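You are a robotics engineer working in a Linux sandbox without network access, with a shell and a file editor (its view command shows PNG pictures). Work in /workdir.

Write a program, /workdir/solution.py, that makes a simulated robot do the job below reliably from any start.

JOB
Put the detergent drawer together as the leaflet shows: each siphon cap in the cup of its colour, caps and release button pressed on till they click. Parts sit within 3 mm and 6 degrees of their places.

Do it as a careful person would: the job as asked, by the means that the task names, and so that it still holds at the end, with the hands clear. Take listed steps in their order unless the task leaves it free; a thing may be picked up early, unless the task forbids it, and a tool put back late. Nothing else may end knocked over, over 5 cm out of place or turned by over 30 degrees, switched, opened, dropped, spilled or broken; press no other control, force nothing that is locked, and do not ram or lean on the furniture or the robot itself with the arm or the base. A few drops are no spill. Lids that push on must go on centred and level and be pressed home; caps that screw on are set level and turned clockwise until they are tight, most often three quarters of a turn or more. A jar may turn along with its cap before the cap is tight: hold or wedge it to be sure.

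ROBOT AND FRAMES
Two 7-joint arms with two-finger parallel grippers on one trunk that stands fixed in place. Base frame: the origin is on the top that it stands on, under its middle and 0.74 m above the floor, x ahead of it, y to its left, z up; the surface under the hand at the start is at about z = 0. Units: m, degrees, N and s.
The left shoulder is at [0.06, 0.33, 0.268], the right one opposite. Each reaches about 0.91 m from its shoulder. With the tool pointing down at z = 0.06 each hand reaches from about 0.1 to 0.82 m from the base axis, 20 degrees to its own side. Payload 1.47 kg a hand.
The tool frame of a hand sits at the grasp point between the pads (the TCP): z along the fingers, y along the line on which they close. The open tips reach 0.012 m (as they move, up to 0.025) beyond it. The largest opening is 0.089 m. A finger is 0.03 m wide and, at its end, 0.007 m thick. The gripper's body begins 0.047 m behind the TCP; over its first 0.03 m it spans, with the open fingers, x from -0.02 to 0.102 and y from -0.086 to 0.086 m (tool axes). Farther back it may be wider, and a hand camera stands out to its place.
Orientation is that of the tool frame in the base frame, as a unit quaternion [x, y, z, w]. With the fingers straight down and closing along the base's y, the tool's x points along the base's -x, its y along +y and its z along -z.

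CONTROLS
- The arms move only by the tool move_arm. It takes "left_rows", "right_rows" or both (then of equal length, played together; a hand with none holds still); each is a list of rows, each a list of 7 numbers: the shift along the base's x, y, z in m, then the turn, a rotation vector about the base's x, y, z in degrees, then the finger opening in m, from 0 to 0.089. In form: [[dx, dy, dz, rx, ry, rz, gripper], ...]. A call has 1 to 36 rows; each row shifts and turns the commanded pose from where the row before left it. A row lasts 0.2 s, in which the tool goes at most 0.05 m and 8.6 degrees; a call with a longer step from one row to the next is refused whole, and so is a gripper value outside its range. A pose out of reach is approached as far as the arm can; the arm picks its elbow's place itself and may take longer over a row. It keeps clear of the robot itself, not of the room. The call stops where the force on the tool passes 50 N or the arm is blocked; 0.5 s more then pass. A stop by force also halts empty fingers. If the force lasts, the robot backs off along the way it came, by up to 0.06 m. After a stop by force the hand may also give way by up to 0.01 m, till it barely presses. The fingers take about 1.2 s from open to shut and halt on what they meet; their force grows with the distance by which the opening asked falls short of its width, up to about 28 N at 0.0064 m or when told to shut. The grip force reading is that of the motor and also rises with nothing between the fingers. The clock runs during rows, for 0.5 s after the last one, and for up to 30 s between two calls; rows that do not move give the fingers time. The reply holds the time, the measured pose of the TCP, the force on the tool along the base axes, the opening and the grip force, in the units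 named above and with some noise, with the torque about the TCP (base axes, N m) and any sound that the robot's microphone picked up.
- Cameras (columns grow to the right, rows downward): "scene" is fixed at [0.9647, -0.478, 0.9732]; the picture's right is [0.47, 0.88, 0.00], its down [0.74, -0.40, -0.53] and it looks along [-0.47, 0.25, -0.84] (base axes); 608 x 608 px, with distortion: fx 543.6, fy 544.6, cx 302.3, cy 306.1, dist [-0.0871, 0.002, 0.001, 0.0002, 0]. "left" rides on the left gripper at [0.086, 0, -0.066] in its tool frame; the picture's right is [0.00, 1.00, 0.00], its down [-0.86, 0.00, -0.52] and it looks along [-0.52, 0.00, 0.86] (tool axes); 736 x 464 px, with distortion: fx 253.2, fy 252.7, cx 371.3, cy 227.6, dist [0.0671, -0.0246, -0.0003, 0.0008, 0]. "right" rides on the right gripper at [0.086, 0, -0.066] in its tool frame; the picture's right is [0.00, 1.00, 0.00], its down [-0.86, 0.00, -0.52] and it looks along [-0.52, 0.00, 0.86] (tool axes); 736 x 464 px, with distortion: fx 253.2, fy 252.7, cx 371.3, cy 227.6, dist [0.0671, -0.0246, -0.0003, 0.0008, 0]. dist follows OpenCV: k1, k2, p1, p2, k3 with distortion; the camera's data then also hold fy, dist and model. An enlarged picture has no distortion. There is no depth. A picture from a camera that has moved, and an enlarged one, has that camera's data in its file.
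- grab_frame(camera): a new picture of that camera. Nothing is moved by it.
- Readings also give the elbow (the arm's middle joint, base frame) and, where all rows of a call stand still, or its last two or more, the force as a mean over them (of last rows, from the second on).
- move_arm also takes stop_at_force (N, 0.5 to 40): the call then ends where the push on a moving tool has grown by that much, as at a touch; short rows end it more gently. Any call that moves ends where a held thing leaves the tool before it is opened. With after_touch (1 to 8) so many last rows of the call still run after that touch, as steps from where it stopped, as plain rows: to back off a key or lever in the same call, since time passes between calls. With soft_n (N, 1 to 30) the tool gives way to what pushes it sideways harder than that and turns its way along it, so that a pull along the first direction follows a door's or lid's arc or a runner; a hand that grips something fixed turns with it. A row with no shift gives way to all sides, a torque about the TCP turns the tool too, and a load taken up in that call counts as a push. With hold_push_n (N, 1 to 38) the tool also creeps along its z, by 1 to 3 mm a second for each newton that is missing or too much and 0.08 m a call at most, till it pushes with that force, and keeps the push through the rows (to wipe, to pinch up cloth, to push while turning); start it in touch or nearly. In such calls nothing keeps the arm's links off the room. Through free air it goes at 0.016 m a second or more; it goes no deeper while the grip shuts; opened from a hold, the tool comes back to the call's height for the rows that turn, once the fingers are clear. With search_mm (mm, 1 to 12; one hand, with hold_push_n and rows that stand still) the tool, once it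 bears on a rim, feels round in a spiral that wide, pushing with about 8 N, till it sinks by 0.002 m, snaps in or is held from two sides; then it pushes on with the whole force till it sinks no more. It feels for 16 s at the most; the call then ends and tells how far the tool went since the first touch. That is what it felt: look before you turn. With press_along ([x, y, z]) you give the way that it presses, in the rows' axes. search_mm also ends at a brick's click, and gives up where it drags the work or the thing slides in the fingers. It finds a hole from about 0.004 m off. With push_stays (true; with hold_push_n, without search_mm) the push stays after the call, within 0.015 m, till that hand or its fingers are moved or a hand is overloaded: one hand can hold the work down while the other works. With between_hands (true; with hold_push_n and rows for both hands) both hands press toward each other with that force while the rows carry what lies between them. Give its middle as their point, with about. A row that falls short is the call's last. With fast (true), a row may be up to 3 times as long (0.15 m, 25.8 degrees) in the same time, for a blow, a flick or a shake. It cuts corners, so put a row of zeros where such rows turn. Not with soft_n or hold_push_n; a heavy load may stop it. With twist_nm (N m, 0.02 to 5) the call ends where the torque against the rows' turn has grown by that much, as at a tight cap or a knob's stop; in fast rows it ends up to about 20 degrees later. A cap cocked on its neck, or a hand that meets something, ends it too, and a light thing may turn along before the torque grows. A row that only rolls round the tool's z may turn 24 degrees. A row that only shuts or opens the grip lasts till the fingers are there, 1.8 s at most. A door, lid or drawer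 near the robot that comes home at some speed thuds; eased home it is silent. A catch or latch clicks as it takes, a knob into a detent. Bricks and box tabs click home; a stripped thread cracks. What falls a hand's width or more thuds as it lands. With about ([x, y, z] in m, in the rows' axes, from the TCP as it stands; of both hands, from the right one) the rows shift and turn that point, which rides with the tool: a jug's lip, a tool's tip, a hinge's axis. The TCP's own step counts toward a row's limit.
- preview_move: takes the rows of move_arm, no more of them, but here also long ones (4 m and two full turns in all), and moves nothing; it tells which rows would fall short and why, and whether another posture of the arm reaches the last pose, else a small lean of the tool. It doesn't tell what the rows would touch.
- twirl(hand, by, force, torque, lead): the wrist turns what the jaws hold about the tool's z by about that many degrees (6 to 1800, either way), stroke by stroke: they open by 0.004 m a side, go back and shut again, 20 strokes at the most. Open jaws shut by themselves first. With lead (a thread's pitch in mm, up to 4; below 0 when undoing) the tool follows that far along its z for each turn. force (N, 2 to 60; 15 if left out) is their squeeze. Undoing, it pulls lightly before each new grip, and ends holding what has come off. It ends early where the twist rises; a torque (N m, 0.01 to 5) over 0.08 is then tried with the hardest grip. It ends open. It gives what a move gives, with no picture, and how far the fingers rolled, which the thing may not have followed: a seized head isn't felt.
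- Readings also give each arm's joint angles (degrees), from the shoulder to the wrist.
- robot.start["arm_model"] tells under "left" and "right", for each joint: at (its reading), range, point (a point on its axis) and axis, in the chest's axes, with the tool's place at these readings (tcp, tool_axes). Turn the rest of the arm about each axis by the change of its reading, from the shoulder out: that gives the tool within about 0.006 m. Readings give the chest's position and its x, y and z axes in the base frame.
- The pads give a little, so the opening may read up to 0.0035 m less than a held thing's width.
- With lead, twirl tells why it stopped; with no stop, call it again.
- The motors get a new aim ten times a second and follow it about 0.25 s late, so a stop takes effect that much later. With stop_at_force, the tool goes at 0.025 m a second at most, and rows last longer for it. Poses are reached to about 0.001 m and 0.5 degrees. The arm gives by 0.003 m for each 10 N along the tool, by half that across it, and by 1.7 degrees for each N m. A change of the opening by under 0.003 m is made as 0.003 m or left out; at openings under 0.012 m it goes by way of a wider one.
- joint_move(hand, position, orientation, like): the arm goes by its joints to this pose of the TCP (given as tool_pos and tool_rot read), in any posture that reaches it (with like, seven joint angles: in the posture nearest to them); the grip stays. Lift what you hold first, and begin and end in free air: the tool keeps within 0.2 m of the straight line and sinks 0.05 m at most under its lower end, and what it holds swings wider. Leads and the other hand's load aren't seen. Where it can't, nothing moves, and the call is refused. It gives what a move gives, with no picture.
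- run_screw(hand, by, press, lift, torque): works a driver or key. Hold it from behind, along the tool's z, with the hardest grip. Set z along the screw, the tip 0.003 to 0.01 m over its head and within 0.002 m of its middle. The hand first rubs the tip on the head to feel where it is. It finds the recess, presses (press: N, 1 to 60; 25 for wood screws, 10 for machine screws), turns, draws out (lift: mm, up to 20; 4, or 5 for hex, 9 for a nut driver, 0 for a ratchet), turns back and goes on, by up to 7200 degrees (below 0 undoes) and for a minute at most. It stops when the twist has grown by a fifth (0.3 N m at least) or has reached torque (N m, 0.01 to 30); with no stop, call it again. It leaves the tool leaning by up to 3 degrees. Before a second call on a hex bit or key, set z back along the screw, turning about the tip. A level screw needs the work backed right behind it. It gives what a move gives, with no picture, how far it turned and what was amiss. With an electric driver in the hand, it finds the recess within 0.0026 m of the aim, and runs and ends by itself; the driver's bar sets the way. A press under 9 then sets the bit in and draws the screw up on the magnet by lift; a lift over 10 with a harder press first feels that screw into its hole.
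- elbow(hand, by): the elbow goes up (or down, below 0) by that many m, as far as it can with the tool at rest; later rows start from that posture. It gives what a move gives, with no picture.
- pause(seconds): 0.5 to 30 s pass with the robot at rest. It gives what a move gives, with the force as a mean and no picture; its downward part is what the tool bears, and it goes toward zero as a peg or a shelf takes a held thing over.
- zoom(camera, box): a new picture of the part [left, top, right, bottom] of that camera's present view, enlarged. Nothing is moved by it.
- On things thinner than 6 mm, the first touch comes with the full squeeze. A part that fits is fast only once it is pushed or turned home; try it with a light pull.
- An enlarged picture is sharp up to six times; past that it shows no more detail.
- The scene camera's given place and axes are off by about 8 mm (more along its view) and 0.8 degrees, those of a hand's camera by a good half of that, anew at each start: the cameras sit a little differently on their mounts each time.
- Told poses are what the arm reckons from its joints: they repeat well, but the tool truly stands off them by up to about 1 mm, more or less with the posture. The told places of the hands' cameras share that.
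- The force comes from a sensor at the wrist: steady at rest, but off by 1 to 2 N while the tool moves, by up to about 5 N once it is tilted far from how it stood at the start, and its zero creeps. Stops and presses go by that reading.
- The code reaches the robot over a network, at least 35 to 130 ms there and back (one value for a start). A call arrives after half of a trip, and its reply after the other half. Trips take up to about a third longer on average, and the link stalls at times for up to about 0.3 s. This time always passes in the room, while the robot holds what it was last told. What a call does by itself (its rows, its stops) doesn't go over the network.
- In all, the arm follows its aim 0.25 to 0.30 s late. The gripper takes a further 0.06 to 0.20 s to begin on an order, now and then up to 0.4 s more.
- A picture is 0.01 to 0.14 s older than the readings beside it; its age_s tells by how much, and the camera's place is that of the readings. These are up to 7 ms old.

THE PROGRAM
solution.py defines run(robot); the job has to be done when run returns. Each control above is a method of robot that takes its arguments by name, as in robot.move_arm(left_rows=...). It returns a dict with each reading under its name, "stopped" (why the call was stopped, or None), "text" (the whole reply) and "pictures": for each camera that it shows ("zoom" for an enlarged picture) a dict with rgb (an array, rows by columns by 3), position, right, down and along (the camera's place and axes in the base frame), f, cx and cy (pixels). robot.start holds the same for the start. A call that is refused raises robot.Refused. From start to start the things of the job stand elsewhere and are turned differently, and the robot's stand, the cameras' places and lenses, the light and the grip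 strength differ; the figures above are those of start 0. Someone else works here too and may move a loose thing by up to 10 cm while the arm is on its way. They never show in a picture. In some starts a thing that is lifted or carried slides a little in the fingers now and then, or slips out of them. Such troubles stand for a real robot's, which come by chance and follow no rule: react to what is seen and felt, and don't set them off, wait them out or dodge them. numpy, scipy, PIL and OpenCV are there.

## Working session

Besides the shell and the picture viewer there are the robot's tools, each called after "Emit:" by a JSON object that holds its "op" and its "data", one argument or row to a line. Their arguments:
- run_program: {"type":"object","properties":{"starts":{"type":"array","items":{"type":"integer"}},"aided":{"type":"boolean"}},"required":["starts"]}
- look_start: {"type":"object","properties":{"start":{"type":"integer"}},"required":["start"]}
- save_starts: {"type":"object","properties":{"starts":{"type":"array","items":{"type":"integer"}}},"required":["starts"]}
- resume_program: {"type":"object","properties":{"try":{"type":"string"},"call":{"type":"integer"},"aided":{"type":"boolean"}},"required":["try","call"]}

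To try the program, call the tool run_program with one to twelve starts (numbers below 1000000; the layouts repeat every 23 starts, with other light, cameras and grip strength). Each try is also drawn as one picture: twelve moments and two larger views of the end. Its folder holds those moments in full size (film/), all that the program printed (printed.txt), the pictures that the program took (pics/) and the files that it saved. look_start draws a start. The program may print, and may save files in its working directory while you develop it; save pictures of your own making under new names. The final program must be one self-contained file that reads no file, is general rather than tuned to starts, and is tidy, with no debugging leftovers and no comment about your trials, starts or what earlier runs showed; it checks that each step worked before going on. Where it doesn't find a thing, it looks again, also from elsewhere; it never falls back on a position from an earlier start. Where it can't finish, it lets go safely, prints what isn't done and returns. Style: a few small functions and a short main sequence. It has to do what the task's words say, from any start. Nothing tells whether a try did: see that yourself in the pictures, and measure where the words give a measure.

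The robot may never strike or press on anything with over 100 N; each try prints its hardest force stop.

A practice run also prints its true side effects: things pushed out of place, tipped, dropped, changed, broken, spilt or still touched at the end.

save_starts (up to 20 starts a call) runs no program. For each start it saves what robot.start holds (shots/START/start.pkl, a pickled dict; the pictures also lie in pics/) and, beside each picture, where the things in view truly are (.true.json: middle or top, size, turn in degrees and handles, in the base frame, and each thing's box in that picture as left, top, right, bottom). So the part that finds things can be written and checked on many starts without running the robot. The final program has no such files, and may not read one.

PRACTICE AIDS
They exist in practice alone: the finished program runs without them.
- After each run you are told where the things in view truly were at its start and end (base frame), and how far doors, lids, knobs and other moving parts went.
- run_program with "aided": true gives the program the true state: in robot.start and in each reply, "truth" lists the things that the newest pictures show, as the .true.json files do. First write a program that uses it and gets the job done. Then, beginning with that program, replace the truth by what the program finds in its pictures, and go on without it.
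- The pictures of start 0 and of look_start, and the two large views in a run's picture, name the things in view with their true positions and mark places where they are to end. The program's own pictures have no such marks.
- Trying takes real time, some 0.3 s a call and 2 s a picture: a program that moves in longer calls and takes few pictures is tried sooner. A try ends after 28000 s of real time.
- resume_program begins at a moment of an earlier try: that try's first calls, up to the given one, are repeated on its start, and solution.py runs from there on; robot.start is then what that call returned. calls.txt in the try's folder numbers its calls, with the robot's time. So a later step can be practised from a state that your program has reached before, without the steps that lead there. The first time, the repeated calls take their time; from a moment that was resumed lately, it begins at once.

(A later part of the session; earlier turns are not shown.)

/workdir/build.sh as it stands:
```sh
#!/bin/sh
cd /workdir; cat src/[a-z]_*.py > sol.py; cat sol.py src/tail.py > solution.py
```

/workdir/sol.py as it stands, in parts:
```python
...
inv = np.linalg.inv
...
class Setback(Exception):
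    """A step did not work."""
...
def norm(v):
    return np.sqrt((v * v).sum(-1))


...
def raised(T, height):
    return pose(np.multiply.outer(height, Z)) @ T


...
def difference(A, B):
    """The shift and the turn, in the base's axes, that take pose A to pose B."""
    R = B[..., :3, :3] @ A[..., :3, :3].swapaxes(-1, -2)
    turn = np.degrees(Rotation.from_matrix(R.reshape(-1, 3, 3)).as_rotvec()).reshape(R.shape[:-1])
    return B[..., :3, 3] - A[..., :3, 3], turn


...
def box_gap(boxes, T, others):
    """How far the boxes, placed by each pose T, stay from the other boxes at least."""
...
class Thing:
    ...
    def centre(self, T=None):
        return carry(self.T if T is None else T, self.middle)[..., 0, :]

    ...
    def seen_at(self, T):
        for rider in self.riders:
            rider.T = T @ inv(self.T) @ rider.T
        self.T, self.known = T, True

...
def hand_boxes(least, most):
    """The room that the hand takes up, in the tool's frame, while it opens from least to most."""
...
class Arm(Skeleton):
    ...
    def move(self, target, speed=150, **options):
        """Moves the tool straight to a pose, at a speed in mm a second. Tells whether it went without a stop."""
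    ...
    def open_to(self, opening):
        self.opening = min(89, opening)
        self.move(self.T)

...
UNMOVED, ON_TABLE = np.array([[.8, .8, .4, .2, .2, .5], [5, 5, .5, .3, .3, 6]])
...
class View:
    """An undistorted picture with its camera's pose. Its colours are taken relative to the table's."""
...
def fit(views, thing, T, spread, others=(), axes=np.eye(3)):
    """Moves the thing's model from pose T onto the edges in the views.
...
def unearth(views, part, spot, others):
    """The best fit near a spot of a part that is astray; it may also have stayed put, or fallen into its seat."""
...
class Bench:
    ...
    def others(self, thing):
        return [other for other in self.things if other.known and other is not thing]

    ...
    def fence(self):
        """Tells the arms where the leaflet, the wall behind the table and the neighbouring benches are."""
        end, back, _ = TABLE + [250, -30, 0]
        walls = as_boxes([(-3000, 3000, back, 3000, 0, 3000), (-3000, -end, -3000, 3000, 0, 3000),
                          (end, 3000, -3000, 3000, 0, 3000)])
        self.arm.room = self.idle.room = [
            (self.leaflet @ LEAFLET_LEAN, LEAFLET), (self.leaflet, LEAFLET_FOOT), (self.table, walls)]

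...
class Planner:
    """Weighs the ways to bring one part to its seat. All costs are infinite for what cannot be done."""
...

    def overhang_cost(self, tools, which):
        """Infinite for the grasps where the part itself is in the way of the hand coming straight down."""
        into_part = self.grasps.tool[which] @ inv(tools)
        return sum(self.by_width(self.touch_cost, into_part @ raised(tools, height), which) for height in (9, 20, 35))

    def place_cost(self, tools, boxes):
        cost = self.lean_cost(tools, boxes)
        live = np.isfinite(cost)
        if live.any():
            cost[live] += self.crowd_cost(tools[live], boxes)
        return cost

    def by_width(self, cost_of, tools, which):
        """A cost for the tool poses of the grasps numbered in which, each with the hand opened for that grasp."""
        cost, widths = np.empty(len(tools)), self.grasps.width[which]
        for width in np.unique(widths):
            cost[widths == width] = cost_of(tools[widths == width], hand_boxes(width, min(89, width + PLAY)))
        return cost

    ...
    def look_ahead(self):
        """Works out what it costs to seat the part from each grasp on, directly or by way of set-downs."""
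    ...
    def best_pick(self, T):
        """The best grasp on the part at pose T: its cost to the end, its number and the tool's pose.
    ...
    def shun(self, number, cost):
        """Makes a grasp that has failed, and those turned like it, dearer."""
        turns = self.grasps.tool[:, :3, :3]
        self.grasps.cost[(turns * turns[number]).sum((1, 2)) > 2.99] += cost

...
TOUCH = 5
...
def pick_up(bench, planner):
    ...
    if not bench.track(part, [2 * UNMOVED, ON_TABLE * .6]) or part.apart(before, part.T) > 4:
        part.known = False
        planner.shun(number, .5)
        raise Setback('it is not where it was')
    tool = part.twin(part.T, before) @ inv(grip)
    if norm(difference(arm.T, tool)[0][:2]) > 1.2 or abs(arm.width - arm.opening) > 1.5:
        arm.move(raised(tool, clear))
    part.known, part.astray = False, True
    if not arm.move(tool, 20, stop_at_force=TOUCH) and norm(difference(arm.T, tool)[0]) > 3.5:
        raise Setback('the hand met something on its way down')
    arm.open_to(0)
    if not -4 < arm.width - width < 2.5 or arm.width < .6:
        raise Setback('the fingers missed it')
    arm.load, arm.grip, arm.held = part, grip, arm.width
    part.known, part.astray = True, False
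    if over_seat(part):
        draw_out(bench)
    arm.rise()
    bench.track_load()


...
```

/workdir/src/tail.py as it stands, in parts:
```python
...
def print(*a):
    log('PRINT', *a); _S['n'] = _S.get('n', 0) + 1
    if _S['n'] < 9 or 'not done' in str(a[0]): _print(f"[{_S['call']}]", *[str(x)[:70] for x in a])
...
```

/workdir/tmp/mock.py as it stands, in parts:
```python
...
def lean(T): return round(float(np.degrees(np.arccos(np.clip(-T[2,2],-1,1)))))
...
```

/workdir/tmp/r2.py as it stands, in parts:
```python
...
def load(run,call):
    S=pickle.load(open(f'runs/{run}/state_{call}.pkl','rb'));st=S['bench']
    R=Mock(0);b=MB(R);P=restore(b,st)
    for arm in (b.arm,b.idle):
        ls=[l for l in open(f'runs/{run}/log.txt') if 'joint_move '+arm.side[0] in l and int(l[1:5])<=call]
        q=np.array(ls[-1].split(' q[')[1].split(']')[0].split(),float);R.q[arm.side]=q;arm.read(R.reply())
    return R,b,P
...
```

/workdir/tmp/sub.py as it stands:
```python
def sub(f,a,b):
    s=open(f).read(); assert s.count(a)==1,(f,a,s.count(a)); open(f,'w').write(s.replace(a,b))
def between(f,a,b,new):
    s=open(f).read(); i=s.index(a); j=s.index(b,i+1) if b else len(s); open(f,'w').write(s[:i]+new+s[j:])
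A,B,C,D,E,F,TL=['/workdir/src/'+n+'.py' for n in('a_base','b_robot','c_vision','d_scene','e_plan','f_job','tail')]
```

View /workdir/runs/054_start404/film.png

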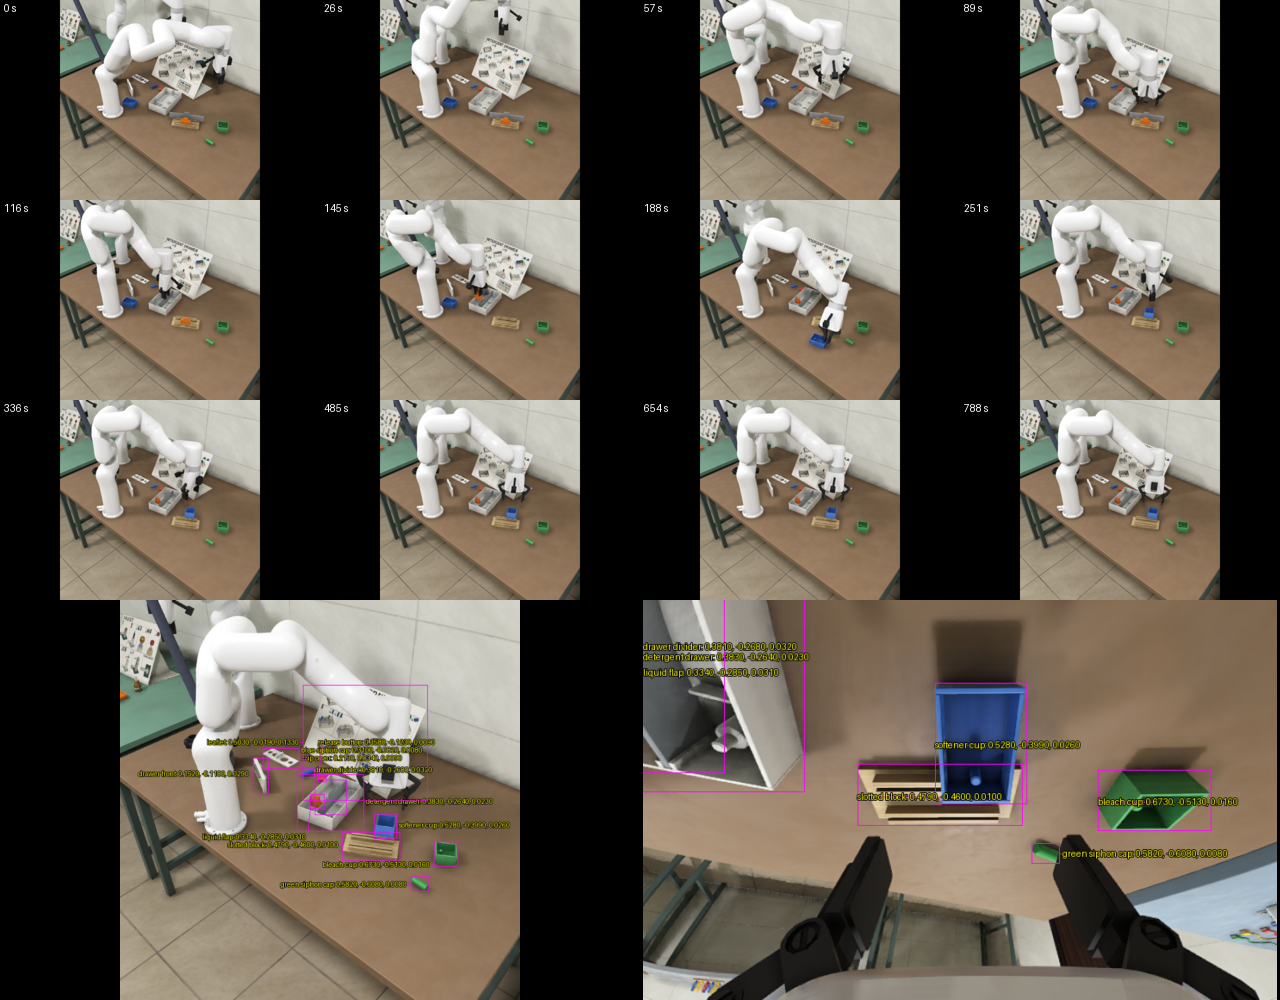

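```bash
cd /workdir && ./build.sh && cat src/tail.py && sed -n 140,200p runs/054_start404/calls.txt | tr '\n' ';'; ls runs/054_start404/pics/*.png | sed 's/.*\///' | tr '\n' ' '
```

```text
# ================================================================ DEV
import pickle, sys, os, traceback, re
np.set_printoptions(precision=1, suppress=True, linewidth=220)
_LOG = open('log.txt', 'w'); _S = dict(call=0, clock=0, pic=0, truth={}, views={}, fits=[], bench=None)
_T0 = time.time()
def log(*a): _print(f"[{_S['call']:4d} {_S['clock']:5.0f} {time.time() - _T0:4.0f}]", *a, file=_LOG, flush=True)
_print = print
def print(*a):
    log('PRINT', *a); _S['n'] = _S.get('n', 0) + 1
    if _S['n'] < 9 or 'not done' in str(a[0]): _print(f"[{_S['call']}]", *[str(x)[:70] for x in a])
_NAMES = {'detergent drawer':'drawer','drawer divider':'divider','liquid flap':'flap','softener cup':'blue cup','bleach cup':'green cup','cup cover':'cover','drawer front':'front','blue siphon cap':'blue cap','green siphon cap':'green cap','release button':'button','leaflet':'leaflet','slotted block':'block'}
class _Proxy:
    def __init__(s, r): s.r, s.start, s.Refused = r, r.start, r.Refused
    def __getattr__(s, name):
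        def call(**k):
            _S['call'] += 1
            try: out = getattr(s.r, name)(**k)
            except s.Refused as e:
                log(name, 'REFUSED', e, np.round(k.get('like', 0))); raise
            _S['clock'] = out.get('clock', _S['clock'])
            if name in ('zoom', 'grab_frame'):
                _S['pic'] += 1
                _S['truth'] = {}
                tr = out.get('truth') or []
                for t in (tr.get('things', []) if isinstance(tr, dict) else tr): _S['truth'][_NAMES.get(t['name'], t['name'])] = t
                log(' zoom', k['camera'], 'pic', _S['pic'], np.round(k['box']).astype(int))
            elif name == 'preview_move':
                if 'every row' not in out['text']: log(' preview', out['text'][-170:])
            else:
                h = k.get('hand') or ('left' if 'left_rows' in k else 'right')
                what = ''
                if name == 'move_arm':
                    rows = np.array(k[h + '_rows']); what = f"n{len(rows)} d{rows[:, :3].sum(0) * 1000} r{rows[:, 3:6].sum(0)} o{rows[-1, 6] * 1000:.1f} " + ' '.join(f'{a}={b}' for a, b in k.items() if 'rows' not in a)
                else: what = f"dq{abs(np.array(out[h + '_joint angles']) - k['like']).max():.1f} q{np.round(out[h + '_joint angles']).astype(int)}" + (f" LIKE{np.round(k['like'])}" if abs(np.array(out[h + '_joint angles']) - k['like']).max() > 10 else '') if 'like' in k else str(k)
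                extra = [l for l in out['text'].split('\n') if l.strip() and 'joints allow' not in l and not re.match(r'\s*(clock|left_|right_|chest)', l)]
                log(' ' + name, h[0], what, '-> p', np.array(out[h + '_tool_pos']) * 1000, 'F', np.array(out[h + '_wrist_force']), f"w{out[h + '_gripper_width'] * 1000:.1f} g{out[h + '_grip_force']}", ' / '.join(extra)[:330])
            return out
        return call
_vinit = View.__init__
def _v(s, picture, *a):
    _vinit(s, picture, *a); s.n = _S['pic']; s.call = _S['call']; s.truth = _S['truth']
View.__init__ = _v
_fit = fit
def _keep(view):
    if view.n not in _S['views']: _S['views'][view.n] = dict(T=view.T, told=view.told, f=view.focal, mid=view.middle, cast=view.cast, clear=np.packbits(view.clear), size=view.size, call=view.call, truth=view.truth)
def fit(views, thing, T, spread, others=(), axes=np.eye(3)):
    out = _fit(views, thing, T, spread, others, axes)
    for view in views:
        _keep(view)
        _S['fits'].append(dict(pic=view.n, name=thing.name, T0=T, spread=spread, axes=axes, others={o.name: o.T for o in others}, own=thing.T, riders=[r.name for r in thing.riders], out=tuple(out), rec=_S.get('rec')))
    if not _S.get('rec'): _say('fit', view, thing, out, T)
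    return out
_une = unearth
def unearth(views, part, spot, others):
    _S['rec'] = True; t0 = time.process_time(); [_keep(v) for v in views]
    dig = dict(pics=[v.n for v in views], name=part.name, spot=spot, others={o.name: o.T for o in others}, riders=[r.name for r in _S['drawer'].riders]); _S.setdefault('digs', []).append(dig)
    try: out = _une(views, part, spot, others)
    finally: _S['rec'] = False
    dig['out'] = tuple(out)
    _say(f'UNEARTH {[v.n for v in views]} cpu{time.process_time() - t0:.0f}', next((v for v in views if part.name in v.truth), views[0]), part, out)
    return out
_DROPS = eval(open('/workdir/tmp/drops.txt').read()) if os.path.exists('/workdir/tmp/drops.txt') else None
def _maybe_drop(arm, phase):
    if not _DROPS or not arm.load: return
    if 'plan' not in _S:
        rng = _S['rng'] = np.random.default_rng(int(os.getcwd().split('start')[-1]) + _DROPS['seed'])
        _S['plan'] = {n: rng.choice(_DROPS['phases']) for n in _DROPS['parts'] if rng.random() < _DROPS['p']}; log('PLAN', _S['plan'])
    if _S['plan'].get(arm.load.name) not in phase: return
    what = _S['plan'].pop(arm.load.name); log('DROP', arm.load.name, what)
    if what in ('aside', 'way'): arm.move(pose(_S['rng'].normal(size=3) * [20, 20, 0] + 10 * Z) @ arm.T)
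    load, arm.load = arm.load, None; keep = arm.opening; arm.open_to(arm.width + 8); arm.load = load; arm.open_to(keep)
    log('DROP did not fall')
def _mess(bench, part, up):
    pl = Planner(bench, part); pl.dare(); log('MESS', part.name, up)
    wanted = [k for k, s in enumerate(pl.stands) if (s.last @ part.twins)[:, 2, :3].dot(up).max() > .97]
    goal = np.array([pl.stands[k].down_cost for k in wanted]); pl.seating_cost = lambda: goal.min(0)
    for _ in range(5):
        try:
            if not (part.known or bench.arm.load): bench.find_stray(part) if part.astray else bench.find([part])
            if not bench.arm.load: pick_up(bench, pl)
            n = pl.held(); final = pl.direct[n] < pl.onward[n] + .5
            if final: pl.next_stand[n] = wanted[goal[:, n].argmin()]
            set_down(bench, pl)
            if final: break
        except Setback as e: log('mess setback', e); recover(bench.arm)
    part.known, part.astray = False, True; log('MESSED')
_fp = fit_part
def fit_part(bench, part):
    if _DROPS and part.name in _DROPS.get('mess', {}):
        ups = _DROPS['mess'][part.name]; _mess(bench, part, np.array(ups[int(os.getcwd().split('start')[-1]) % len(ups)]))
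    try: _fp(bench, part)
    except Setback as e:
        if not _DROPS: raise
        print('not done:', e); put_away(bench.arm)
_lu = line_up
def line_up(bench, part, height):
    _maybe_drop(bench.arm, ('over', 'aside')); out = _lu(bench, part, height); _maybe_drop(bench.arm, ('mouth',)); return out
_pu = pick_up
def pick_up(bench, planner):
    _pu(bench, planner); out = planner.held(); g = planner.grasps; log('  grasp w', g.width[out], 'cost', g.cost[out].round(1), 'onward', planner.onward[out].round(1), 'lean', np.degrees(np.arccos(min(1, -bench.arm.T[2, 2]))).round()); _maybe_drop(bench.arm, ('lift', 'way')); return out
def _say(tag, view, thing, out, T=None):
    t = view.truth.get(thing.name); s = ''
    if T is not None: d = difference(T, out.T); s += f' d{thing.centre(out.T) - thing.centre(T)} r{d[1]}'
    if t: s += f" ERR{thing.centre(out.T) - 1000 * np.array(t['centre'])} yaw{t['yaw']} tilt{t['tilt']}"
    log(f'   {tag} {thing.name} q{out.quality:.2f} e{out.evidence:.0f} c{thing.centre(out.T)} yaw{np.degrees(np.arctan2(out.T[1, 0], out.T[0, 0])):.1f} z{np.round(out.T[:3, 2], 2).tolist()}' + s)
_rec = recognise
def recognise(views, thing, *a):
    _S['rec'] = True; view = views[-1]
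    try: out = _rec(views, thing, *a)
    finally: _S['rec'] = False
    if out: _say('rec', view, thing, out[0]); log('      rivals', [(round(float(f.evidence)), round(float(thing.apart(f.T, out[0].T)))) for f in out[1:6] if np.isfinite(f.evidence)])
    else: log('   rec', thing.name, 'nothing')
    return out
def _wrap(owner, name):
    f = owner[name] if isinstance(owner, dict) else getattr(owner, name)
    def g(*a, **k):
        log(name.upper(), *[x.name if isinstance(x, Thing) else [t.name for t in x] if isinstance(x, list) and x and isinstance(x[0], Thing) else np.round(x, 1) for x in a if isinstance(x, (Thing, int, float)) or isinstance(x, np.ndarray) and x.size <= 3 or isinstance(x, list) and x and isinstance(x[0], Thing)])
        if name == 'fit_part':
            b = a[0]; _S['drawer'] = b.drawer; r = b.robot; ov = b.overview; b.robot = b.arm.robot = b.idle.robot = None; b.overview = []
            pickle.dump(dict(bench=_state(b), part=a[1].name), open(f"state_{_S['call']}.pkl", 'wb')); b.robot = b.arm.robot = b.idle.robot = r; b.overview = ov
        out = f(*a, **k)
        if name == 'calibrate': log('  mount', *[np.round(v, 2).tolist() for v in difference(np.eye(4), a[0].arm.mount)], a[0].drawer.T[:3, 3])
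        if name in ('look_at_seat', 'press', 'insert'): log('  ->', out, *([round(a[1].apart(a[1].T, a[1].home()), 1), carry(inv(a[1].home()), a[1].centre())[0] - a[1].middle] if name != 'press' else []))
        if name == 'fence': log('  ->', a[0].leaflet[:3, 3], np.degrees(np.arctan2(a[0].leaflet[1, 0], a[0].leaflet[0, 0])))
        return out
    owner.__setitem__(name, g) if isinstance(owner, dict) else setattr(owner, name, g)
def _state(b):
    simple = lambda o: {k: v for k, v in vars(o).items() if k in ('T', 'known', 'astray', 'bias', 'camera', 'mount', 'cast', 'opening', 'room', 'lens', 'leaflet', 'table', 'spread', 'scene_box')}
    return dict(side=b.arm.side, bench=simple(b), arm=simple(b.arm), idle=simple(b.idle), things={t.name: (simple(t), [r.name for r in t.riders]) for t in b.things})
for _n in ('survey', 'park', 'calibrate', 'identify', 'look_round', 'look', 'face', 'fence', 'measure_leaflet', 'rummage'):
    if hasattr(Bench, _n): _wrap(Bench, _n)
for _n in ('approach', 'pick_up', 'set_down', 'line_up', 'insert', 'lower', 'press', 'look_at_seat', 'fit_part', 'recover', 'fetch', 'draw_out', 'push'):
    if _n in globals(): _wrap(globals(), _n)
_run = run
def run(robot):
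    try:
        if os.path.exists('/workdir/tmp/resume.py'): exec(open('/workdir/tmp/resume.py').read(), globals()); _resume(_Proxy(robot))
        else: _run(_Proxy(robot))
    except Exception: log(traceback.format_exc()); _print(traceback.format_exc()[-600:])
    finally: pickle.dump(dict(views=_S['views'], fits=_S['fits'], digs=_S.get('digs', [])), open('fits.pkl', 'wb')); _print('clock', _S['clock'], 'calls', _S['call'], 'pics', _S['pic'], 'cpu', round(time.process_time()), 'wall', round(time.time() - _T0))
140 221.1 s zoom;141 236.8 s joint_move;142 237.2 s zoom;143 237.4 s preview_move;144 239.1 s move_arm;145 239.1 s zoom;146 241.2 s move_arm;147 242.2 s move_arm;148 243.6 s move_arm;149 245.4 s move_arm;150 247.6 s joint_move;151 247.9 s zoom;152 251.2 s joint_move;153 251.6 s zoom;154 255.8 s joint_move;155 256.1 s zoom;156 276.1 s joint_move;157 276.5 s zoom;158 276.8 s preview_move;159 278.4 s move_arm;160 278.5 s zoom;161 280.6 s move_arm;162 281.9 s move_arm;163 283.3 s move_arm;164 285.1 s move_arm;165 287.4 s joint_move;166 287.8 s zoom;167 290.4 s joint_move;168 290.8 s zoom;169 296.1 s joint_move;170 296.5 s zoom;171 316.9 s joint_move;172 317.3 s zoom;173 317.6 s preview_move;174 319.2 s move_arm;175 319.3 s zoom;176 321.5 s move_arm;177 322.7 s move_arm;178 324.1 s move_arm;179 326.0 s move_arm;180 328.0 s joint_move;181 328.6 s zoom;182 331.9 s joint_move;183 332.3 s zoom;184 336.4 s joint_move;185 336.8 s zoom;186 356.1 s joint_move;187 356.5 s zoom;188 356.8 s preview_move;189 358.4 s move_arm;190 358.5 s zoom;191 360.6 s move_arm;192 361.9 s move_arm;193 363.4 s move_arm;194 365.2 s move_arm;195 367.4 s joint_move;196 367.9 s zoom;197 370.7 s joint_move;198 371.1 s zoom;199 376.5 s joint_move;200 376.9 s zoom;000_left.png 000_right.png 000_scene.png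 002_zoom.png 003_zoom.png 005_zoom.png 006_zoom.png 009_zoom.png 010_zoom.png 011_zoom.png 023_zoom.png 025_zoom.png 028_zoom.png 030_zoom.png 033_zoom.png 036_zoom.png 038_zoom.png 039_zoom.png 042_zoom.png 045_zoom.png 049_zoom.png 051_zoom.png 052_zoom.png 055_zoom.png 056_zoom.png 059_zoom.png 062_zoom.png 065_zoom.png 071_zoom.png 074_zoom.png 075_zoom.png 077_zoom.png 078_zoom.png 087_zoom.png 091_zoom.png 093_zoom.png 095_zoom.png 099_zoom.png 103_zoom.png 106_zoom.png 107_zoom.png 109_zoom.png 110_zoom.png 121_zoom.png 125_zoom.png 126_zoom.png 128_zoom.png 132_zoom.png 136_zoom.png 139_zoom.png 141_zoom.png 149_zoom.png 152_zoom.png 157_zoom.png 163_zoom.png 165_zoom.png 167_zoom.png 170_zoom.png 173_zoom.png 179_zoom.png 182_zoom.png 184_zoom.png 187_zoom.png 190_zoom.png 196_zoom.png 198_zoom.png 201_zoom.png 204_zoom.png 207_zoom.png 213_zoom.png 215_zoom.png 218_zoom.png 221_zoom.png 224_zoom.png 230_zoom.png 232_zoom.png 235_zoom.png 238_zoom.png 241_zoom.png 247_zoom.png 249_zoom.png 251_zoom.png 254_zoom.png 257_zoom.png 263_zoom.png 265_zoom.png 267_zoom.png 270_zoom.png 273_zoom.png 279_zoom.png 281_zoom.png 283_zoom.png 286_zoom.png 289_zoom.png 295_zoom.png 297_zoom.png 299_zoom.png 302_zoom.png 305_zoom.png 311_zoom.png 313_zoom.png 315_zoom.png 318_zoom.png 321_zoom.png 327_zoom.png 329_zoom.png 331_zoom.png 334_zoom.png 337_zoom.png 343_zoom.png 345_zoom.png 347_zoom.png 350_zoom.png 353_zoom.png 359_zoom.png 361_zoom.png 363_zoom.png 366_zoom.png 369_zoom.png 375_zoom.png 377_zoom.png 379_zoom.png 382_zoom.png 385_zoom.png 
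```

Emit:
{"op": "run_program", "data": {
  "starts": [404],
  "aided": true
}}

```text
start 404: the program ran to its end; ended at 697 s after 403 calls; force stops 0; side effects: none; picture: runs/055_start404/film.png
truly, at the start (base frame, m): detergent drawer middle [0.382, -0.265, 0.023], turned -124.0 degrees; drawer divider middle [0.485, -0.437, 0.036], turned -15.0 degrees; liquid flap middle [0.474, -0.479, 0.035], turned 75.0 degrees; softener cup middle [0.158, -0.268, 0.016], turned -27.0 degrees; bleach cup middle [0.673, -0.513, 0.016], turned 165.0 degrees; cup cover middle [0.213, 0.034, 0.009], turned 135.0 degrees; drawer front middle [0.152, -0.118, 0.029], turned 16.0 degrees; blue siphon cap middle [0.31, -0.082, 0.008], turned 33.0 degrees; green siphon cap middle [0.582, -0.608, 0.008], turned -49.0 degrees; release button middle [0.358, -0.123, 0.009], turned -11.0 degrees; leaflet middle [0.503, -0.019, 0.133], turned -51.0 degrees; slotted block middle [0.48, -0.458, 0.01], turned -15.0 degrees
truly, at the end (base frame, m): detergent drawer middle [0.389, -0.266, 0.023], turned -124.0 degrees; drawer divider middle [0.388, -0.268, 0.032], turned 56.0 degrees; liquid flap middle [0.34, -0.285, 0.031], turned 56.0 degrees; softener cup middle [0.438, -0.246, 0.02], turned -124.0 degrees; bleach cup middle [0.398, -0.305, 0.02], turned -124.0 degrees; cup cover middle [0.422, -0.27, 0.045], turned -124.0 degrees; drawer front middle [0.451, -0.175, 0.03], turned -124.0 degrees; blue siphon cap middle [0.452, -0.226, 0.03], turned 106.0 degrees; green siphon cap middle [0.391, -0.316, 0.03], turned 45.0 degrees; release button middle [0.37, -0.349, 0.039], turned 43.0 degrees; leaflet middle [0.503, -0.019, 0.133], turned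 -51.0 degrees; slotted block middle [0.48, -0.458, 0.01], turned -15.0 degrees
[141] green cup: it has slipped out of the fingers
[188] blue cap: it has slipped out of the fingers
[334] button: it has slipped out of the fingers
clock 696.5 calls 403 pics 145 cpu 181 wall 1740
```

```bash
cd /workdir && cat > tmp/sheet.py <<'EOF'
import sys,glob,cv2,numpy as np
run,calls=sys.argv[1],eval(sys.argv[2])
z=[int(l.split()[0]) for l in open(f'runs/{run}/calls.txt') if l.split()[-1]=='zoom']
files=sorted(glob.glob(f'runs/{run}/pics/*_zoom.png'),key=lambda f:int(f.split('/')[-1].split('_')[0]))
ims=[]
for c in calls:
    im=cv2.imread(files[z.index(c)]); im=cv2.resize(im,(640,404)); cv2.putText(im,str(c),(5,20),0,.7,(0,255,255),2); ims.append(im); print(c,files[z.index(c)])
while len(ims)%2: ims.append(ims[0]*0)
cv2.imwrite('tmp/v.png',np.vstack([np.hstack(ims[k:k+2]) for k in range(0,len(ims),2)]))
EOF
python3 tmp/sheet.py 054_start404 "[140,142,145,157,160,175]"; cat tmp/r2.py; cat tmp/resume_push.py; ls runs/055_start404/*.pkl
```

```text
140 runs/054_start404/pics/167_zoom.png
142 runs/054_start404/pics/170_zoom.png
145 runs/054_start404/pics/173_zoom.png
157 runs/054_start404/pics/187_zoom.png
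160 runs/054_start404/pics/190_zoom.png
175 runs/054_start404/pics/207_zoom.png
from mock import *
from r1 import restore
import re
def load(run,call):
    S=pickle.load(open(f'runs/{run}/state_{call}.pkl','rb'));st=S['bench']
    R=Mock(0);b=MB(R);P=restore(b,st)
    for arm in (b.arm,b.idle):
        ls=[l for l in open(f'runs/{run}/log.txt') if 'joint_move '+arm.side[0] in l and int(l[1:5])<=call]
        q=np.array(ls[-1].split(' q[')[1].split(']')[0].split(),float);R.q[arm.side]=q;arm.read(R.reply())
    return R,b,P
if __name__=='__main__':
    R,b,P=load('027_start132',274);part=P['cover'];pl=Planner(b,part);pl.look_ahead()
    print('finite direct',np.isfinite(pl.direct).sum(),'stands',pl.stand_cost)
    g=pl.grasps;steep=-g.tool[:,2,2]>.99
    tools,which=pl.pairs(part.home(),np.where(steep,0,np.inf));c=pl.by_width(lambda *a:pl.release_heights(*a)[1],tools,which)
    print(np.unique(np.c_[g.width[which],np.isfinite(c)],axis=0,return_counts=True))
    seen=set()
    for k in np.flatnonzero(np.isfinite(c)):
        key=(g.width[which[k]],*tools[k,:3,0].round(1))
        if key not in seen:
            seen.add(key);why(b.arm,tools[k],hand_boxes(g.width[which[k]],g.width[which[k]]+8),135-tools[k,2,3])
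    print(len(seen))
def _resume(robot):
    b = Bench(robot); _S['drawer'] = b.drawer
    b.take_stock(); arm = b.arm; P = {t.name: t for t in b.things}
    def gap(part): return box_gap(part.cores, (inv(b.drawer.T) @ part.T)[None], b.drawer.outer)[0] - 2.5
    def again(part, shift):
        before = part.centre(); part.T = shift @ part.T; part.known, part.astray = False, True; b.find_stray(part)
        log('MOVED', part.name, part.centre() - before, 'gap', round(gap(part), 1), 'axis', (inv(b.drawer.T) @ part.T)[:3, 2].round(2).tolist())
    for name in ('blue cap', 'button'):
        part = P[name]; pl = Planner(b, part); pl.look_ahead(); b.face(part.centre(), 120); b.look(part)
        for k in range(3):
            g = gap(part)
            if g < 1.5: break
            local = carry(inv(b.drawer.T), part.centre())[0]; way = unit(b.drawer.T[:3, :3] @ (np.clip(local, [-60, -60, 0], [60, 60, 99]) - local) * [1, 1, 0])
            spin = pose(turn=(np.degrees(np.arctan2(way[1], way[0])) + (25 if k == 0 else 0)) * Z); shift = pose(spin[:3, 0] * min(70, g + 2))
            tools = pl.beside(spin); boxes = hand_boxes(0, 0); q, c = pl.reach(tools, boxes)
            c += pl.crowd_cost(tools, boxes) + pl.crowd_cost(shift @ tools, boxes) + 4 * (1 + tools[:, 2, 2]) + 3 * abs(tools[:, :3, 0] @ spin[:3, 0]) + abs((tools[:, :3, 3] - part.centre()) @ spin[:3, 1]) / 5
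            if np.isinf(c.min()): break
            log('TEST shift', shift[:3, 3]); push(arm, tools[c.argmin()], q[c.argmin()], shift); again(part, shift)
        for k in range(2):
            log('PICKCOST', pl.best_pick(part.T)[0])
            plan = pl.best_push(); log('PLAN', plan and (np.degrees(np.arccos(-plan[0][2, 2])).round(), plan[2][:3, 3]))
            if plan: push(arm, *plan); again(part, plan[2])
        log('PICKCOST', pl.best_pick(part.T)[0])
runs/055_start404/fits.pkl
runs/055_start404/state_133.pkl
runs/055_start404/state_174.pkl
runs/055_start404/state_244.pkl
runs/055_start404/state_297.pkl
runs/055_start404/state_321.pkl
runs/055_start404/state_371.pkl
runs/055_start404/state_43.pkl
runs/055_start404/state_69.pkl
runs/055_start404/state_91.pkl
```

View /workdir/tmp/v.png

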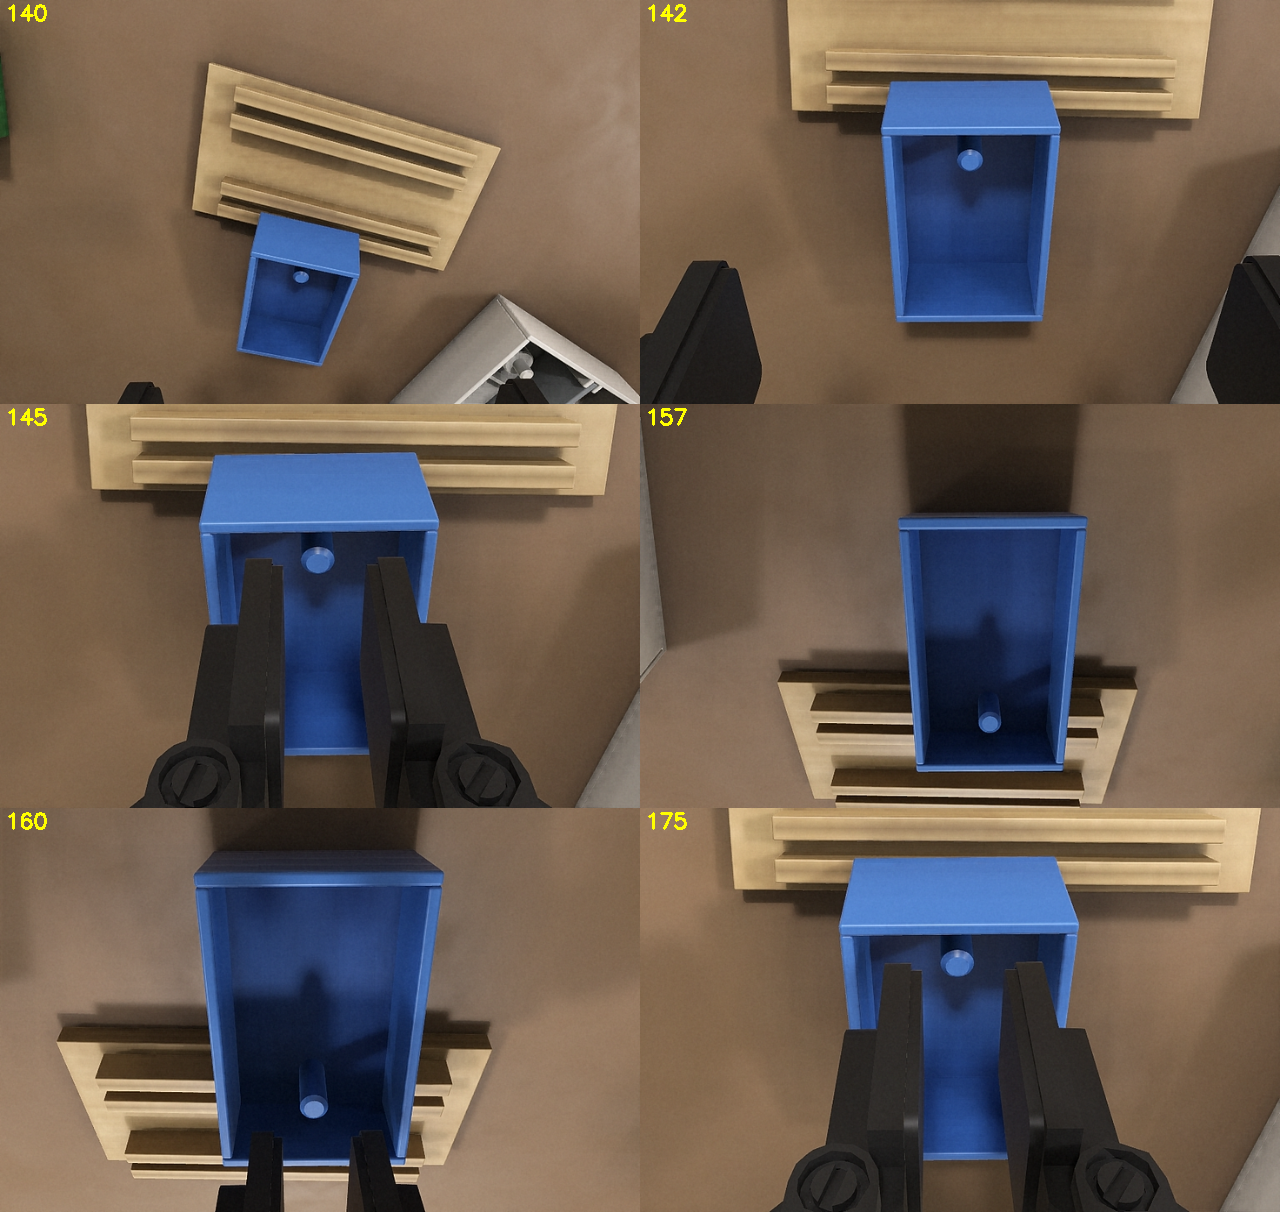

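```bash
cd /workdir && cat > tmp/c404.py <<'EOF'
from r2 import *
import json
R,b,P=load('055_start404',91);b.fence();arm=b.arm;part=P['blue cup']
run='054_start404'
z=[int(l.split()[0]) for l in open(f'runs/{run}/calls.txt') if l.split()[-1]=='zoom']
files=sorted(glob.glob(f'runs/{run}/pics/*_zoom.png'),key=lambda f:int(f.split('/')[-1].split('_')[0]))
def vw(c):
    f=files[z.index(c)];j=json.load(open(f[:-4]+'.json'));j['rgb']=cv2.imread(f)[...,::-1]
    v=View(j,arm.mount,arm.cast);v.tool=v.told@inv(arm.camera);v.raw=j['rgb'];return v
part.known=False
if __name__=='__main__':
    V=[vw(c) for c in (136,138,140)]
    f=unearth(V,part,np.array([520,-400,18.]),b.others(part));print(f.quality,f.evidence,part.centre(f.T),f.T[:3,2],f.T[:3,0])
    part.seen_at(f.T);pickle.dump(f.T,open('tmp/cup404.pkl','wb'))
    for c in (142,145,157,160,172,175,187,190):
        v=vw(c);g=fit([v],part,f.T,2*UNMOVED,b.others(part));L=inv(g.T)@v.tool
        print(c,round(g.quality,2),part.centre(g.T),'tool',v.tool[:3,3],'z',v.tool[:3,2],'in part',L[:3,3],'x',L[:3,0],'z',L[:3,2])
        for d in range(0,40,4): print(round(box_gap(hand_boxes(8,16),(inv(g.T)@raised(v.tool,-d))[None],part.boxes)[0],1),end=' ')
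        print()
    pl=Planner(b,part);pl.look_ahead()
    for k in range(15):
        cost,n,tool=pl.best_pick(part.T);G=pl.grasps.tool[n]
        print(round(cost,2),n,pl.grasps.width[n],G[:3,3],G[:3,2],G[:3,0],tool[:3,3],lean(tool),[round(box_gap(hand_boxes(pl.grasps.width[n],pl.grasps.width[n]+8),(inv(part.T)@raised(tool,h))[None],part.boxes)[0],1) for h in (0,3,6,9,14,20,27,35)]);pl.shun(n,.2)
EOF
python3 tmp/c404.py
```

```text
0.9840073665274933 1467.3160339361461 [ 503.95 -397.81   26.77] [0.07 0.27 0.96] [ 0.22  0.93 -0.28]
142 0.97 [ 503.91 -397.92   27.28] tool [ 501.87 -407.67  135.33] z [-0.07 -0.27 -0.96] in part [-39.85   0.85 116.92] x [-1.  0.  0.] z [-0. -0. -1.]
59.5 55.7 51.9 48.0 44.2 40.3 36.5 32.7 28.8 25.0 
145 0.71 [ 503.83 -397.82   26.76] tool [ 501.73 -409.24   90.87] z [-0.07 -0.27 -0.96] in part [-29.12   0.05  74.29] x [-1.    0.01 -0.  ] z [ 0.  0. -1.]
17.0 13.1 9.3 5.4 1.6 -2.2 -1.5 -0.4 0.4 0.3 
157 0.9 [ 505.87 -397.55   26.55] tool [ 504.   -407.95  135.25] z [-0.07 -0.27 -0.96] in part [-41.06   0.29 117.2 ] x [ 1.   -0.    0.01] z [ 0.01  0.   -1.  ]
59.8 56.0 52.2 48.3 44.5 40.6 36.8 33.0 29.1 25.3 
160 0.88 [ 505.7  -397.38   26.44] tool [ 503.46 -408.09   90.04] z [-0.08 -0.27 -0.96] in part [-28.48   0.22  73.91] x [ 1.   -0.    0.01] z [ 0.01  0.   -1.  ]
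16.5 12.6 8.8 4.9 1.1 -1.8 -0.6 0.5 0.5 0.5 
172 0.94 [ 505.64 -396.88   26.93] tool [ 503.75 -407.15  135.37] z [-0.07 -0.27 -0.96] in part [-40.05   0.19 117.31] x [-1.    0.01  0.  ] z [-0. -0. -1.]
59.9 56.1 52.2 48.4 44.5 40.7 36.9 33.0 29.2 25.3 
175 0.72 [ 505.54 -396.66   26.63] tool [ 503.38 -407.69   90.59] z [-0.07 -0.27 -0.96] in part [-28.42  -0.07  74.4 ] x [-1.    0.    0.01] z [-0.01 -0.   -1.  ]
17.0 13.2 9.3 5.6 1.8 -2.0 -1.0 0.1 0.3 0.3 
187 0.58 [ 507.29 -397.25   26.23] tool [ 508.17 -408.75  134.54] z [-0.07 -0.26 -0.96] in part [-41.13  -2.96 116.81] x [ 1.   -0.    0.01] z [ 0.01  0.   -1.  ]
59.5 55.7 51.8 48.0 44.1 40.3 36.4 32.6 28.7 24.9 
190 0.53 [ 507.42 -397.     26.47] tool [ 507.54 -407.73   90.03] z [-0.08 -0.27 -0.96] in part [-27.95  -2.35  74.03] x [ 1. -0.  0.] z [ 0.  0. -1.]
16.7 12.8 9.0 5.2 1.3 -1.2 -0.3 -1.9 -1.9 -2.0 
4.41 313 8.0 [-18.     0.    39.12] [ 0.  0. -1.] [-1.  0. -0.] [ 501.72 -408.27   54.04] 16 [np.float64(0.6), np.float64(0.6), np.float64(0.6), np.float64(0.4), np.float64(-1.0), np.float64(1.0), np.float64(7.7), np.float64(15.4)]
4.42 382 8.0 [-18.    -0.    39.12] [-0.  0. -1.] [ 1. -0. -0.] [ 501.72 -408.27   54.04] 16 [np.float64(0.6), np.float64(0.6), np.float64(0.6), np.float64(0.4), np.float64(-1.0), np.float64(1.0), np.float64(7.7), np.float64(15.4)]
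4.61 313 8.0 [-18.     0.    39.12] [ 0.  0. -1.] [-1.  0. -0.] [ 501.72 -408.27   54.04] 16 [np.float64(0.6), np.float64(0.6), np.float64(0.6), np.float64(0.4), np.float64(-1.0), np.float64(1.0), np.float64(7.7), np.float64(15.4)]
4.62 382 8.0 [-18.    -0.    39.12] [-0.  0. -1.] [ 1. -0. -0.] [ 501.72 -408.27   54.04] 16 [np.float64(0.6), np.float64(0.6), np.float64(0.6), np.float64(0.4), np.float64(-1.0), np.float64(1.0), np.float64(7.7), np.float64(15.4)]
4.81 313 8.0 [-18.     0.    39.12] [ 0.  0. -1.] [-1.  0. -0.] [ 501.72 -408.27   54.04] 16 [np.float64(0.6), np.float64(0.6), np.float64(0.6), np.float64(0.4), np.float64(-1.0), np.float64(1.0), np.float64(7.7), np.float64(15.4)]
4.82 382 8.0 [-18.    -0.    39.12] [-0.  0. -1.] [ 1. -0. -0.] [ 501.72 -408.27   54.04] 16 [np.float64(0.6), np.float64(0.6), np.float64(0.6), np.float64(0.4), np.float64(-1.0), np.float64(1.0), np.float64(7.7), np.float64(15.4)]
5.01 313 8.0 [-18.     0.    39.12] [ 0.  0. -1.] [-1.  0. -0.] [ 501.72 -408.27   54.04] 16 [np.float64(0.6), np.float64(0.6), np.float64(0.6), np.float64(0.4), np.float64(-1.0), np.float64(1.0), np.float64(7.7), np.float64(15.4)]
5.02 382 8.0 [-18.    -0.    39.12] [-0.  0. -1.] [ 1. -0. -0.] [ 501.72 -408.27   54.04] 16 [np.float64(0.6), np.float64(0.6), np.float64(0.6), np.float64(0.4), np.float64(-1.0), np.float64(1.0), np.float64(7.7), np.float64(15.4)]
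5.21 313 8.0 [-18.     0.    39.12] [ 0.  0. -1.] [-1.  0. -0.] [ 501.72 -408.27   54.04] 16 [np.float64(0.6), np.float64(0.6), np.float64(0.6), np.float64(0.4), np.float64(-1.0), np.float64(1.0), np.float64(7.7), np.float64(15.4)]
5.22 382 8.0 [-18.    -0.    39.12] [-0.  0. -1.] [ 1. -0. -0.] [ 501.72 -408.27   54.04] 16 [np.float64(0.6), np.float64(0.6), np.float64(0.6), np.float64(0.4), np.float64(-1.0), np.float64(1.0), np.float64(7.7), np.float64(15.4)]
5.41 313 8.0 [-18.     0.    39.12] [ 0.  0. -1.] [-1.  0. -0.] [ 501.72 -408.27   54.04] 16 [np.float64(0.6), np.float64(0.6), np.float64(0.6), np.float64(0.4), np.float64(-1.0), np.float64(1.0), np.float64(7.7), np.float64(15.4)]
5.42 382 8.0 [-18.    -0.    39.12] [-0.  0. -1.] [ 1. -0. -0.] [ 501.72 -408.27   54.04] 16 [np.float64(0.6), np.float64(0.6), np.float64(0.6), np.float64(0.4), np.float64(-1.0), np.float64(1.0), np.float64(7.7), np.float64(15.4)]
5.61 313 8.0 [-18.     0.    39.12] [ 0.  0. -1.] [-1.  0. -0.] [ 501.72 -408.27   54.04] 16 [np.float64(0.6), np.float64(0.6), np.float64(0.6), np.float64(0.4), np.float64(-1.0), np.float64(1.0), np.float64(7.7), np.float64(15.4)]
5.62 382 8.0 [-18.    -0.    39.12] [-0.  0. -1.] [ 1. -0. -0.] [ 501.72 -408.27   54.04] 16 [np.float64(0.6), np.float64(0.6), np.float64(0.6), np.float64(0.4), np.float64(-1.0), np.float64(1.0), np.float64(7.7), np.float64(15.4)]
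5.81 313 8.0 [-18.     0.    39.12] [ 0.  0. -1.] [-1.  0. -0.] [ 501.72 -408.27   54.04] 16 [np.float64(0.6), np.float64(0.6), np.float64(0.6), np.float64(0.4), np.float64(-1.0), np.float64(1.0), np.float64(7.7), np.float64(15.4)]
```

```bash
cd /workdir && cat > tmp/e.py <<'EOF'
from sub import *
between(E,'    def overhang_cost(','    def place_cost(','''    def overhang_cost(self, tools, which):
        """Infinite for the grasps where the part itself is in the way of the hand coming straight down."""
        into_part = self.grasps.tool[which] @ inv(tools)
        return sum(self.by_width(self.touch_cost, into_part @ raised(tools, height), which)
                   for height in (3, 6, 9, 12, 15, 19, 24, 30, 37))

''')
sub(F,'''    if not arm.move(tool, 20, stop_at_force=TOUCH) and norm(difference(arm.T, tool)[0]) > 3.5:
        raise Setback('the hand met something on its way down')
    arm.open_to(0)
    if not -4 < arm.width - width < 2.5 or arm.width < .6:
        raise Setback('the fingers missed it')
''','''    down = arm.move(tool, 20, stop_at_force=TOUCH) or norm(difference(arm.T, tool)[0]) < 3.5
    if down:
        arm.open_to(0)
    if not (down and max(.6, width - 4) < arm.width < width + 2.5):
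        planner.shun(number, 2.5)
        raise Setback('the fingers missed it' if down else 'the hand met something on its way down')
''')
EOF
python3 tmp/e.py; ./build.sh; cat > tmp/c404b.py <<'EOF'
from c404 import *
part.seen_at(pickle.load(open('tmp/cup404.pkl','rb')))
pl=Planner(b,part);pl.look_ahead()
for k in range(12):
    t0=time.process_time();cost,n,tool=pl.best_pick(part.T);G=pl.grasps.tool[n];w=pl.grasps.width[n]
    print(round(cost,2),n,w,G[:3,3],G[:3,2],G[:3,0],lean(tool),'min gap',min(box_gap(hand_boxes(w,min(89,w+8)),(inv(part.T)@raised(tool,h))[None],part.boxes)[0] for h in range(0,60)).round(1),'direct',pl.direct[n].round(1),'cpu',round(time.process_time()-t0,1));pl.shun(n,2.7);pl.look_ahead()
EOF
python3 tmp/c404b.py; grep -h -E "met something|missed it" runs/04[0-9]_*/log.txt runs/05*/log.txt | wc -l;  grep -l -E "met something|missed it" runs/04[0-9]_*/log.txt runs/05*/log.txt runs/04[0-9]_*/printed.txt | tr '\n' ' '; cat tmp/r1.py | head -30; cat tmp/resume_old.py
```

```text
4.44 314 8.0 [-12.     0.    37.12] [ 0.  0. -1.] [-1.  0. -0.] 16 min gap 0.5 direct 1.1 cpu 0.3
4.46 385 8.0 [-12.    -0.    37.12] [-0.  0. -1.] [ 1. -0. -0.] 16 min gap 0.5 direct 0.5 cpu 0.3
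7.14 314 8.0 [-12.     0.    37.12] [ 0.  0. -1.] [-1.  0. -0.] 16 min gap 0.5 direct 1.1 cpu 0.2
7.16 385 8.0 [-12.    -0.    37.12] [-0.  0. -1.] [ 1. -0. -0.] 16 min gap 0.5 direct 0.5 cpu 0.3
8.2 2360 53.0 [-8.04  0.   46.02] [ 0.26  0.   -0.97] [-0.97  0.   -0.26] 2 min gap 0.5 direct inf cpu 0.3
8.9 3124 53.0 [-8.04  0.   46.02] [ 0.26 -0.   -0.97] [ 0.97 -0.    0.26] 2 min gap 0.5 direct inf cpu 0.2
9.27 2426 53.0 [ 8.04  0.   46.02] [-0.26  0.   -0.97] [-0.97  0.    0.26] 31 min gap 0.5 direct inf cpu 0.2
9.38 2336 53.0 [-29.96   0.    43.89] [ 0.5   0.   -0.87] [-0.87  0.   -0.5 ] 14 min gap 0.5 direct inf cpu 0.3
9.84 314 8.0 [-12.     0.    37.12] [ 0.  0. -1.] [-1.  0. -0.] 16 min gap 0.5 direct 1.1 cpu 0.3
9.86 385 8.0 [-12.    -0.    37.12] [-0.  0. -1.] [ 1. -0. -0.] 16 min gap 0.5 direct 0.5 cpu 0.3
9.88 3058 53.0 [ 8.04 -0.   46.02] [-0.26  0.   -0.97] [ 0.97 -0.   -0.26] 31 min gap 0.5 direct inf cpu 0.3
10.1 3144 53.0 [-29.96   0.    43.89] [ 0.5  -0.   -0.87] [ 0.87 -0.    0.5 ] 14 min gap 0.5 direct inf cpu 0.3
2
runs/049_start341/log.txt runs/049_start341/printed.txt from mock import *
def restore(b,st):
    if st['side']!=b.arm.side: b.arm,b.idle=b.idle,b.arm
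    vars(b).update(st['bench']);vars(b.arm).update(st['arm']);vars(b.idle).update(st['idle']);P={t.name:t for t in b.things}
    for n,(v,r) in st['things'].items(): vars(P[n]).update(v);P[n].riders=[P[x] for x in r]
    return P
if __name__=='__main__':
  for s,q,qpick in((0,[-2,-42,38,148,-146,-57,30],None),(14,[42,-15,-31,134,71,-4,-95],None),(3,[69,-28,-35,124,81,-2,6],None)):
    st=pickle.load(open(sorted(glob.glob(f'runs/016_start{s}/state_*.pkl'))[0],'rb'))['bench']
    R=Mock(s);b=MB(R);P=restore(b,st);arm=b.arm;part=P['divider']
    l=[x for x in open(f'runs/016_start{s}/log.txt') if 'joint_move '+b.idle.side[0] in x][-1];b.idle.q=np.array(l.split('q[')[1].split(']')[0].split(),float)
    l=[x for x in open(f'runs/016_start{s}/log.txt') if 'joint_move '+b.arm.side[0] in x]
    print(*[x[:110] for x in l[-5:]],sep='\n')
    arm.q=np.array(q,float);arm.T=arm.frames(arm.q)[0,8];arm.width=32;arm.load=part;arm.grip=inv(pose(67*Z)@DOWN@pose(turn=90*Z))
    pl=Planner(b,part);goal=pl.best_seating()[0];print(s,'goal',goal.round())
    qs=np.linspace(arm.q,goal,7);arm.clearance(qs,arm.boxes());print(arm.gaps[:4].astype(int));print(arm.frames(qs)[:,8,:3,3].round().T)
def _resume(robot):
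    S = pickle.load(open('/workdir/runs/032_start240/state_446.pkl', 'rb')); st = S['bench']
    now = robot.start
    robot.start = dict(now); robot.start['pictures'] = pickle.load(open('/workdir/shots/0/start.pkl', 'rb'))['pictures']
    b = Bench(robot)
    if st['side'] != b.arm.side: b.arm, b.idle = b.idle, b.arm
    vars(b).update(st['bench']); vars(b.arm).update(st['arm']); vars(b.idle).update(st['idle']); P = {t.name: t for t in b.things}
    for n, (v, r) in st['things'].items(): vars(P[n]).update(v); P[n].riders = [P[x] for x in r]
    _S['drawer'] = b.drawer
    arm, front = b.arm, P['front']
    arm.read(now); b.idle.read(now)
    arm.opening = 0
    b.track_drawer()
    front.T = raised(front.home(), 11); front.known = True
    arm.load, arm.held, arm.grip = front, 11.5, inv(arm.T) @ front.T
    b.track_load()
    log('over_seat', over_seat(front, .5), over_seat(front))
    mode = open('/workdir/tmp/mode.txt').read().strip()
    try:
        if mode == 'A': let_go(arm)
        else:
            arm.move(pose(arm.T[:3,3]) @ pose(turn=2.5*b.drawer.T[:3,0]) @ pose(-arm.T[:3,3]) @ arm.T); arm.move(raised(arm.T,-8),6,stop_at_force=4); draw_out(b)
            log('came out'); return
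    except Setback as e:
        print('setback', e); recover(arm)
    try: fit_part(b, front)
    except Setback as e: print('not done', e)
    put_away(arm)
```

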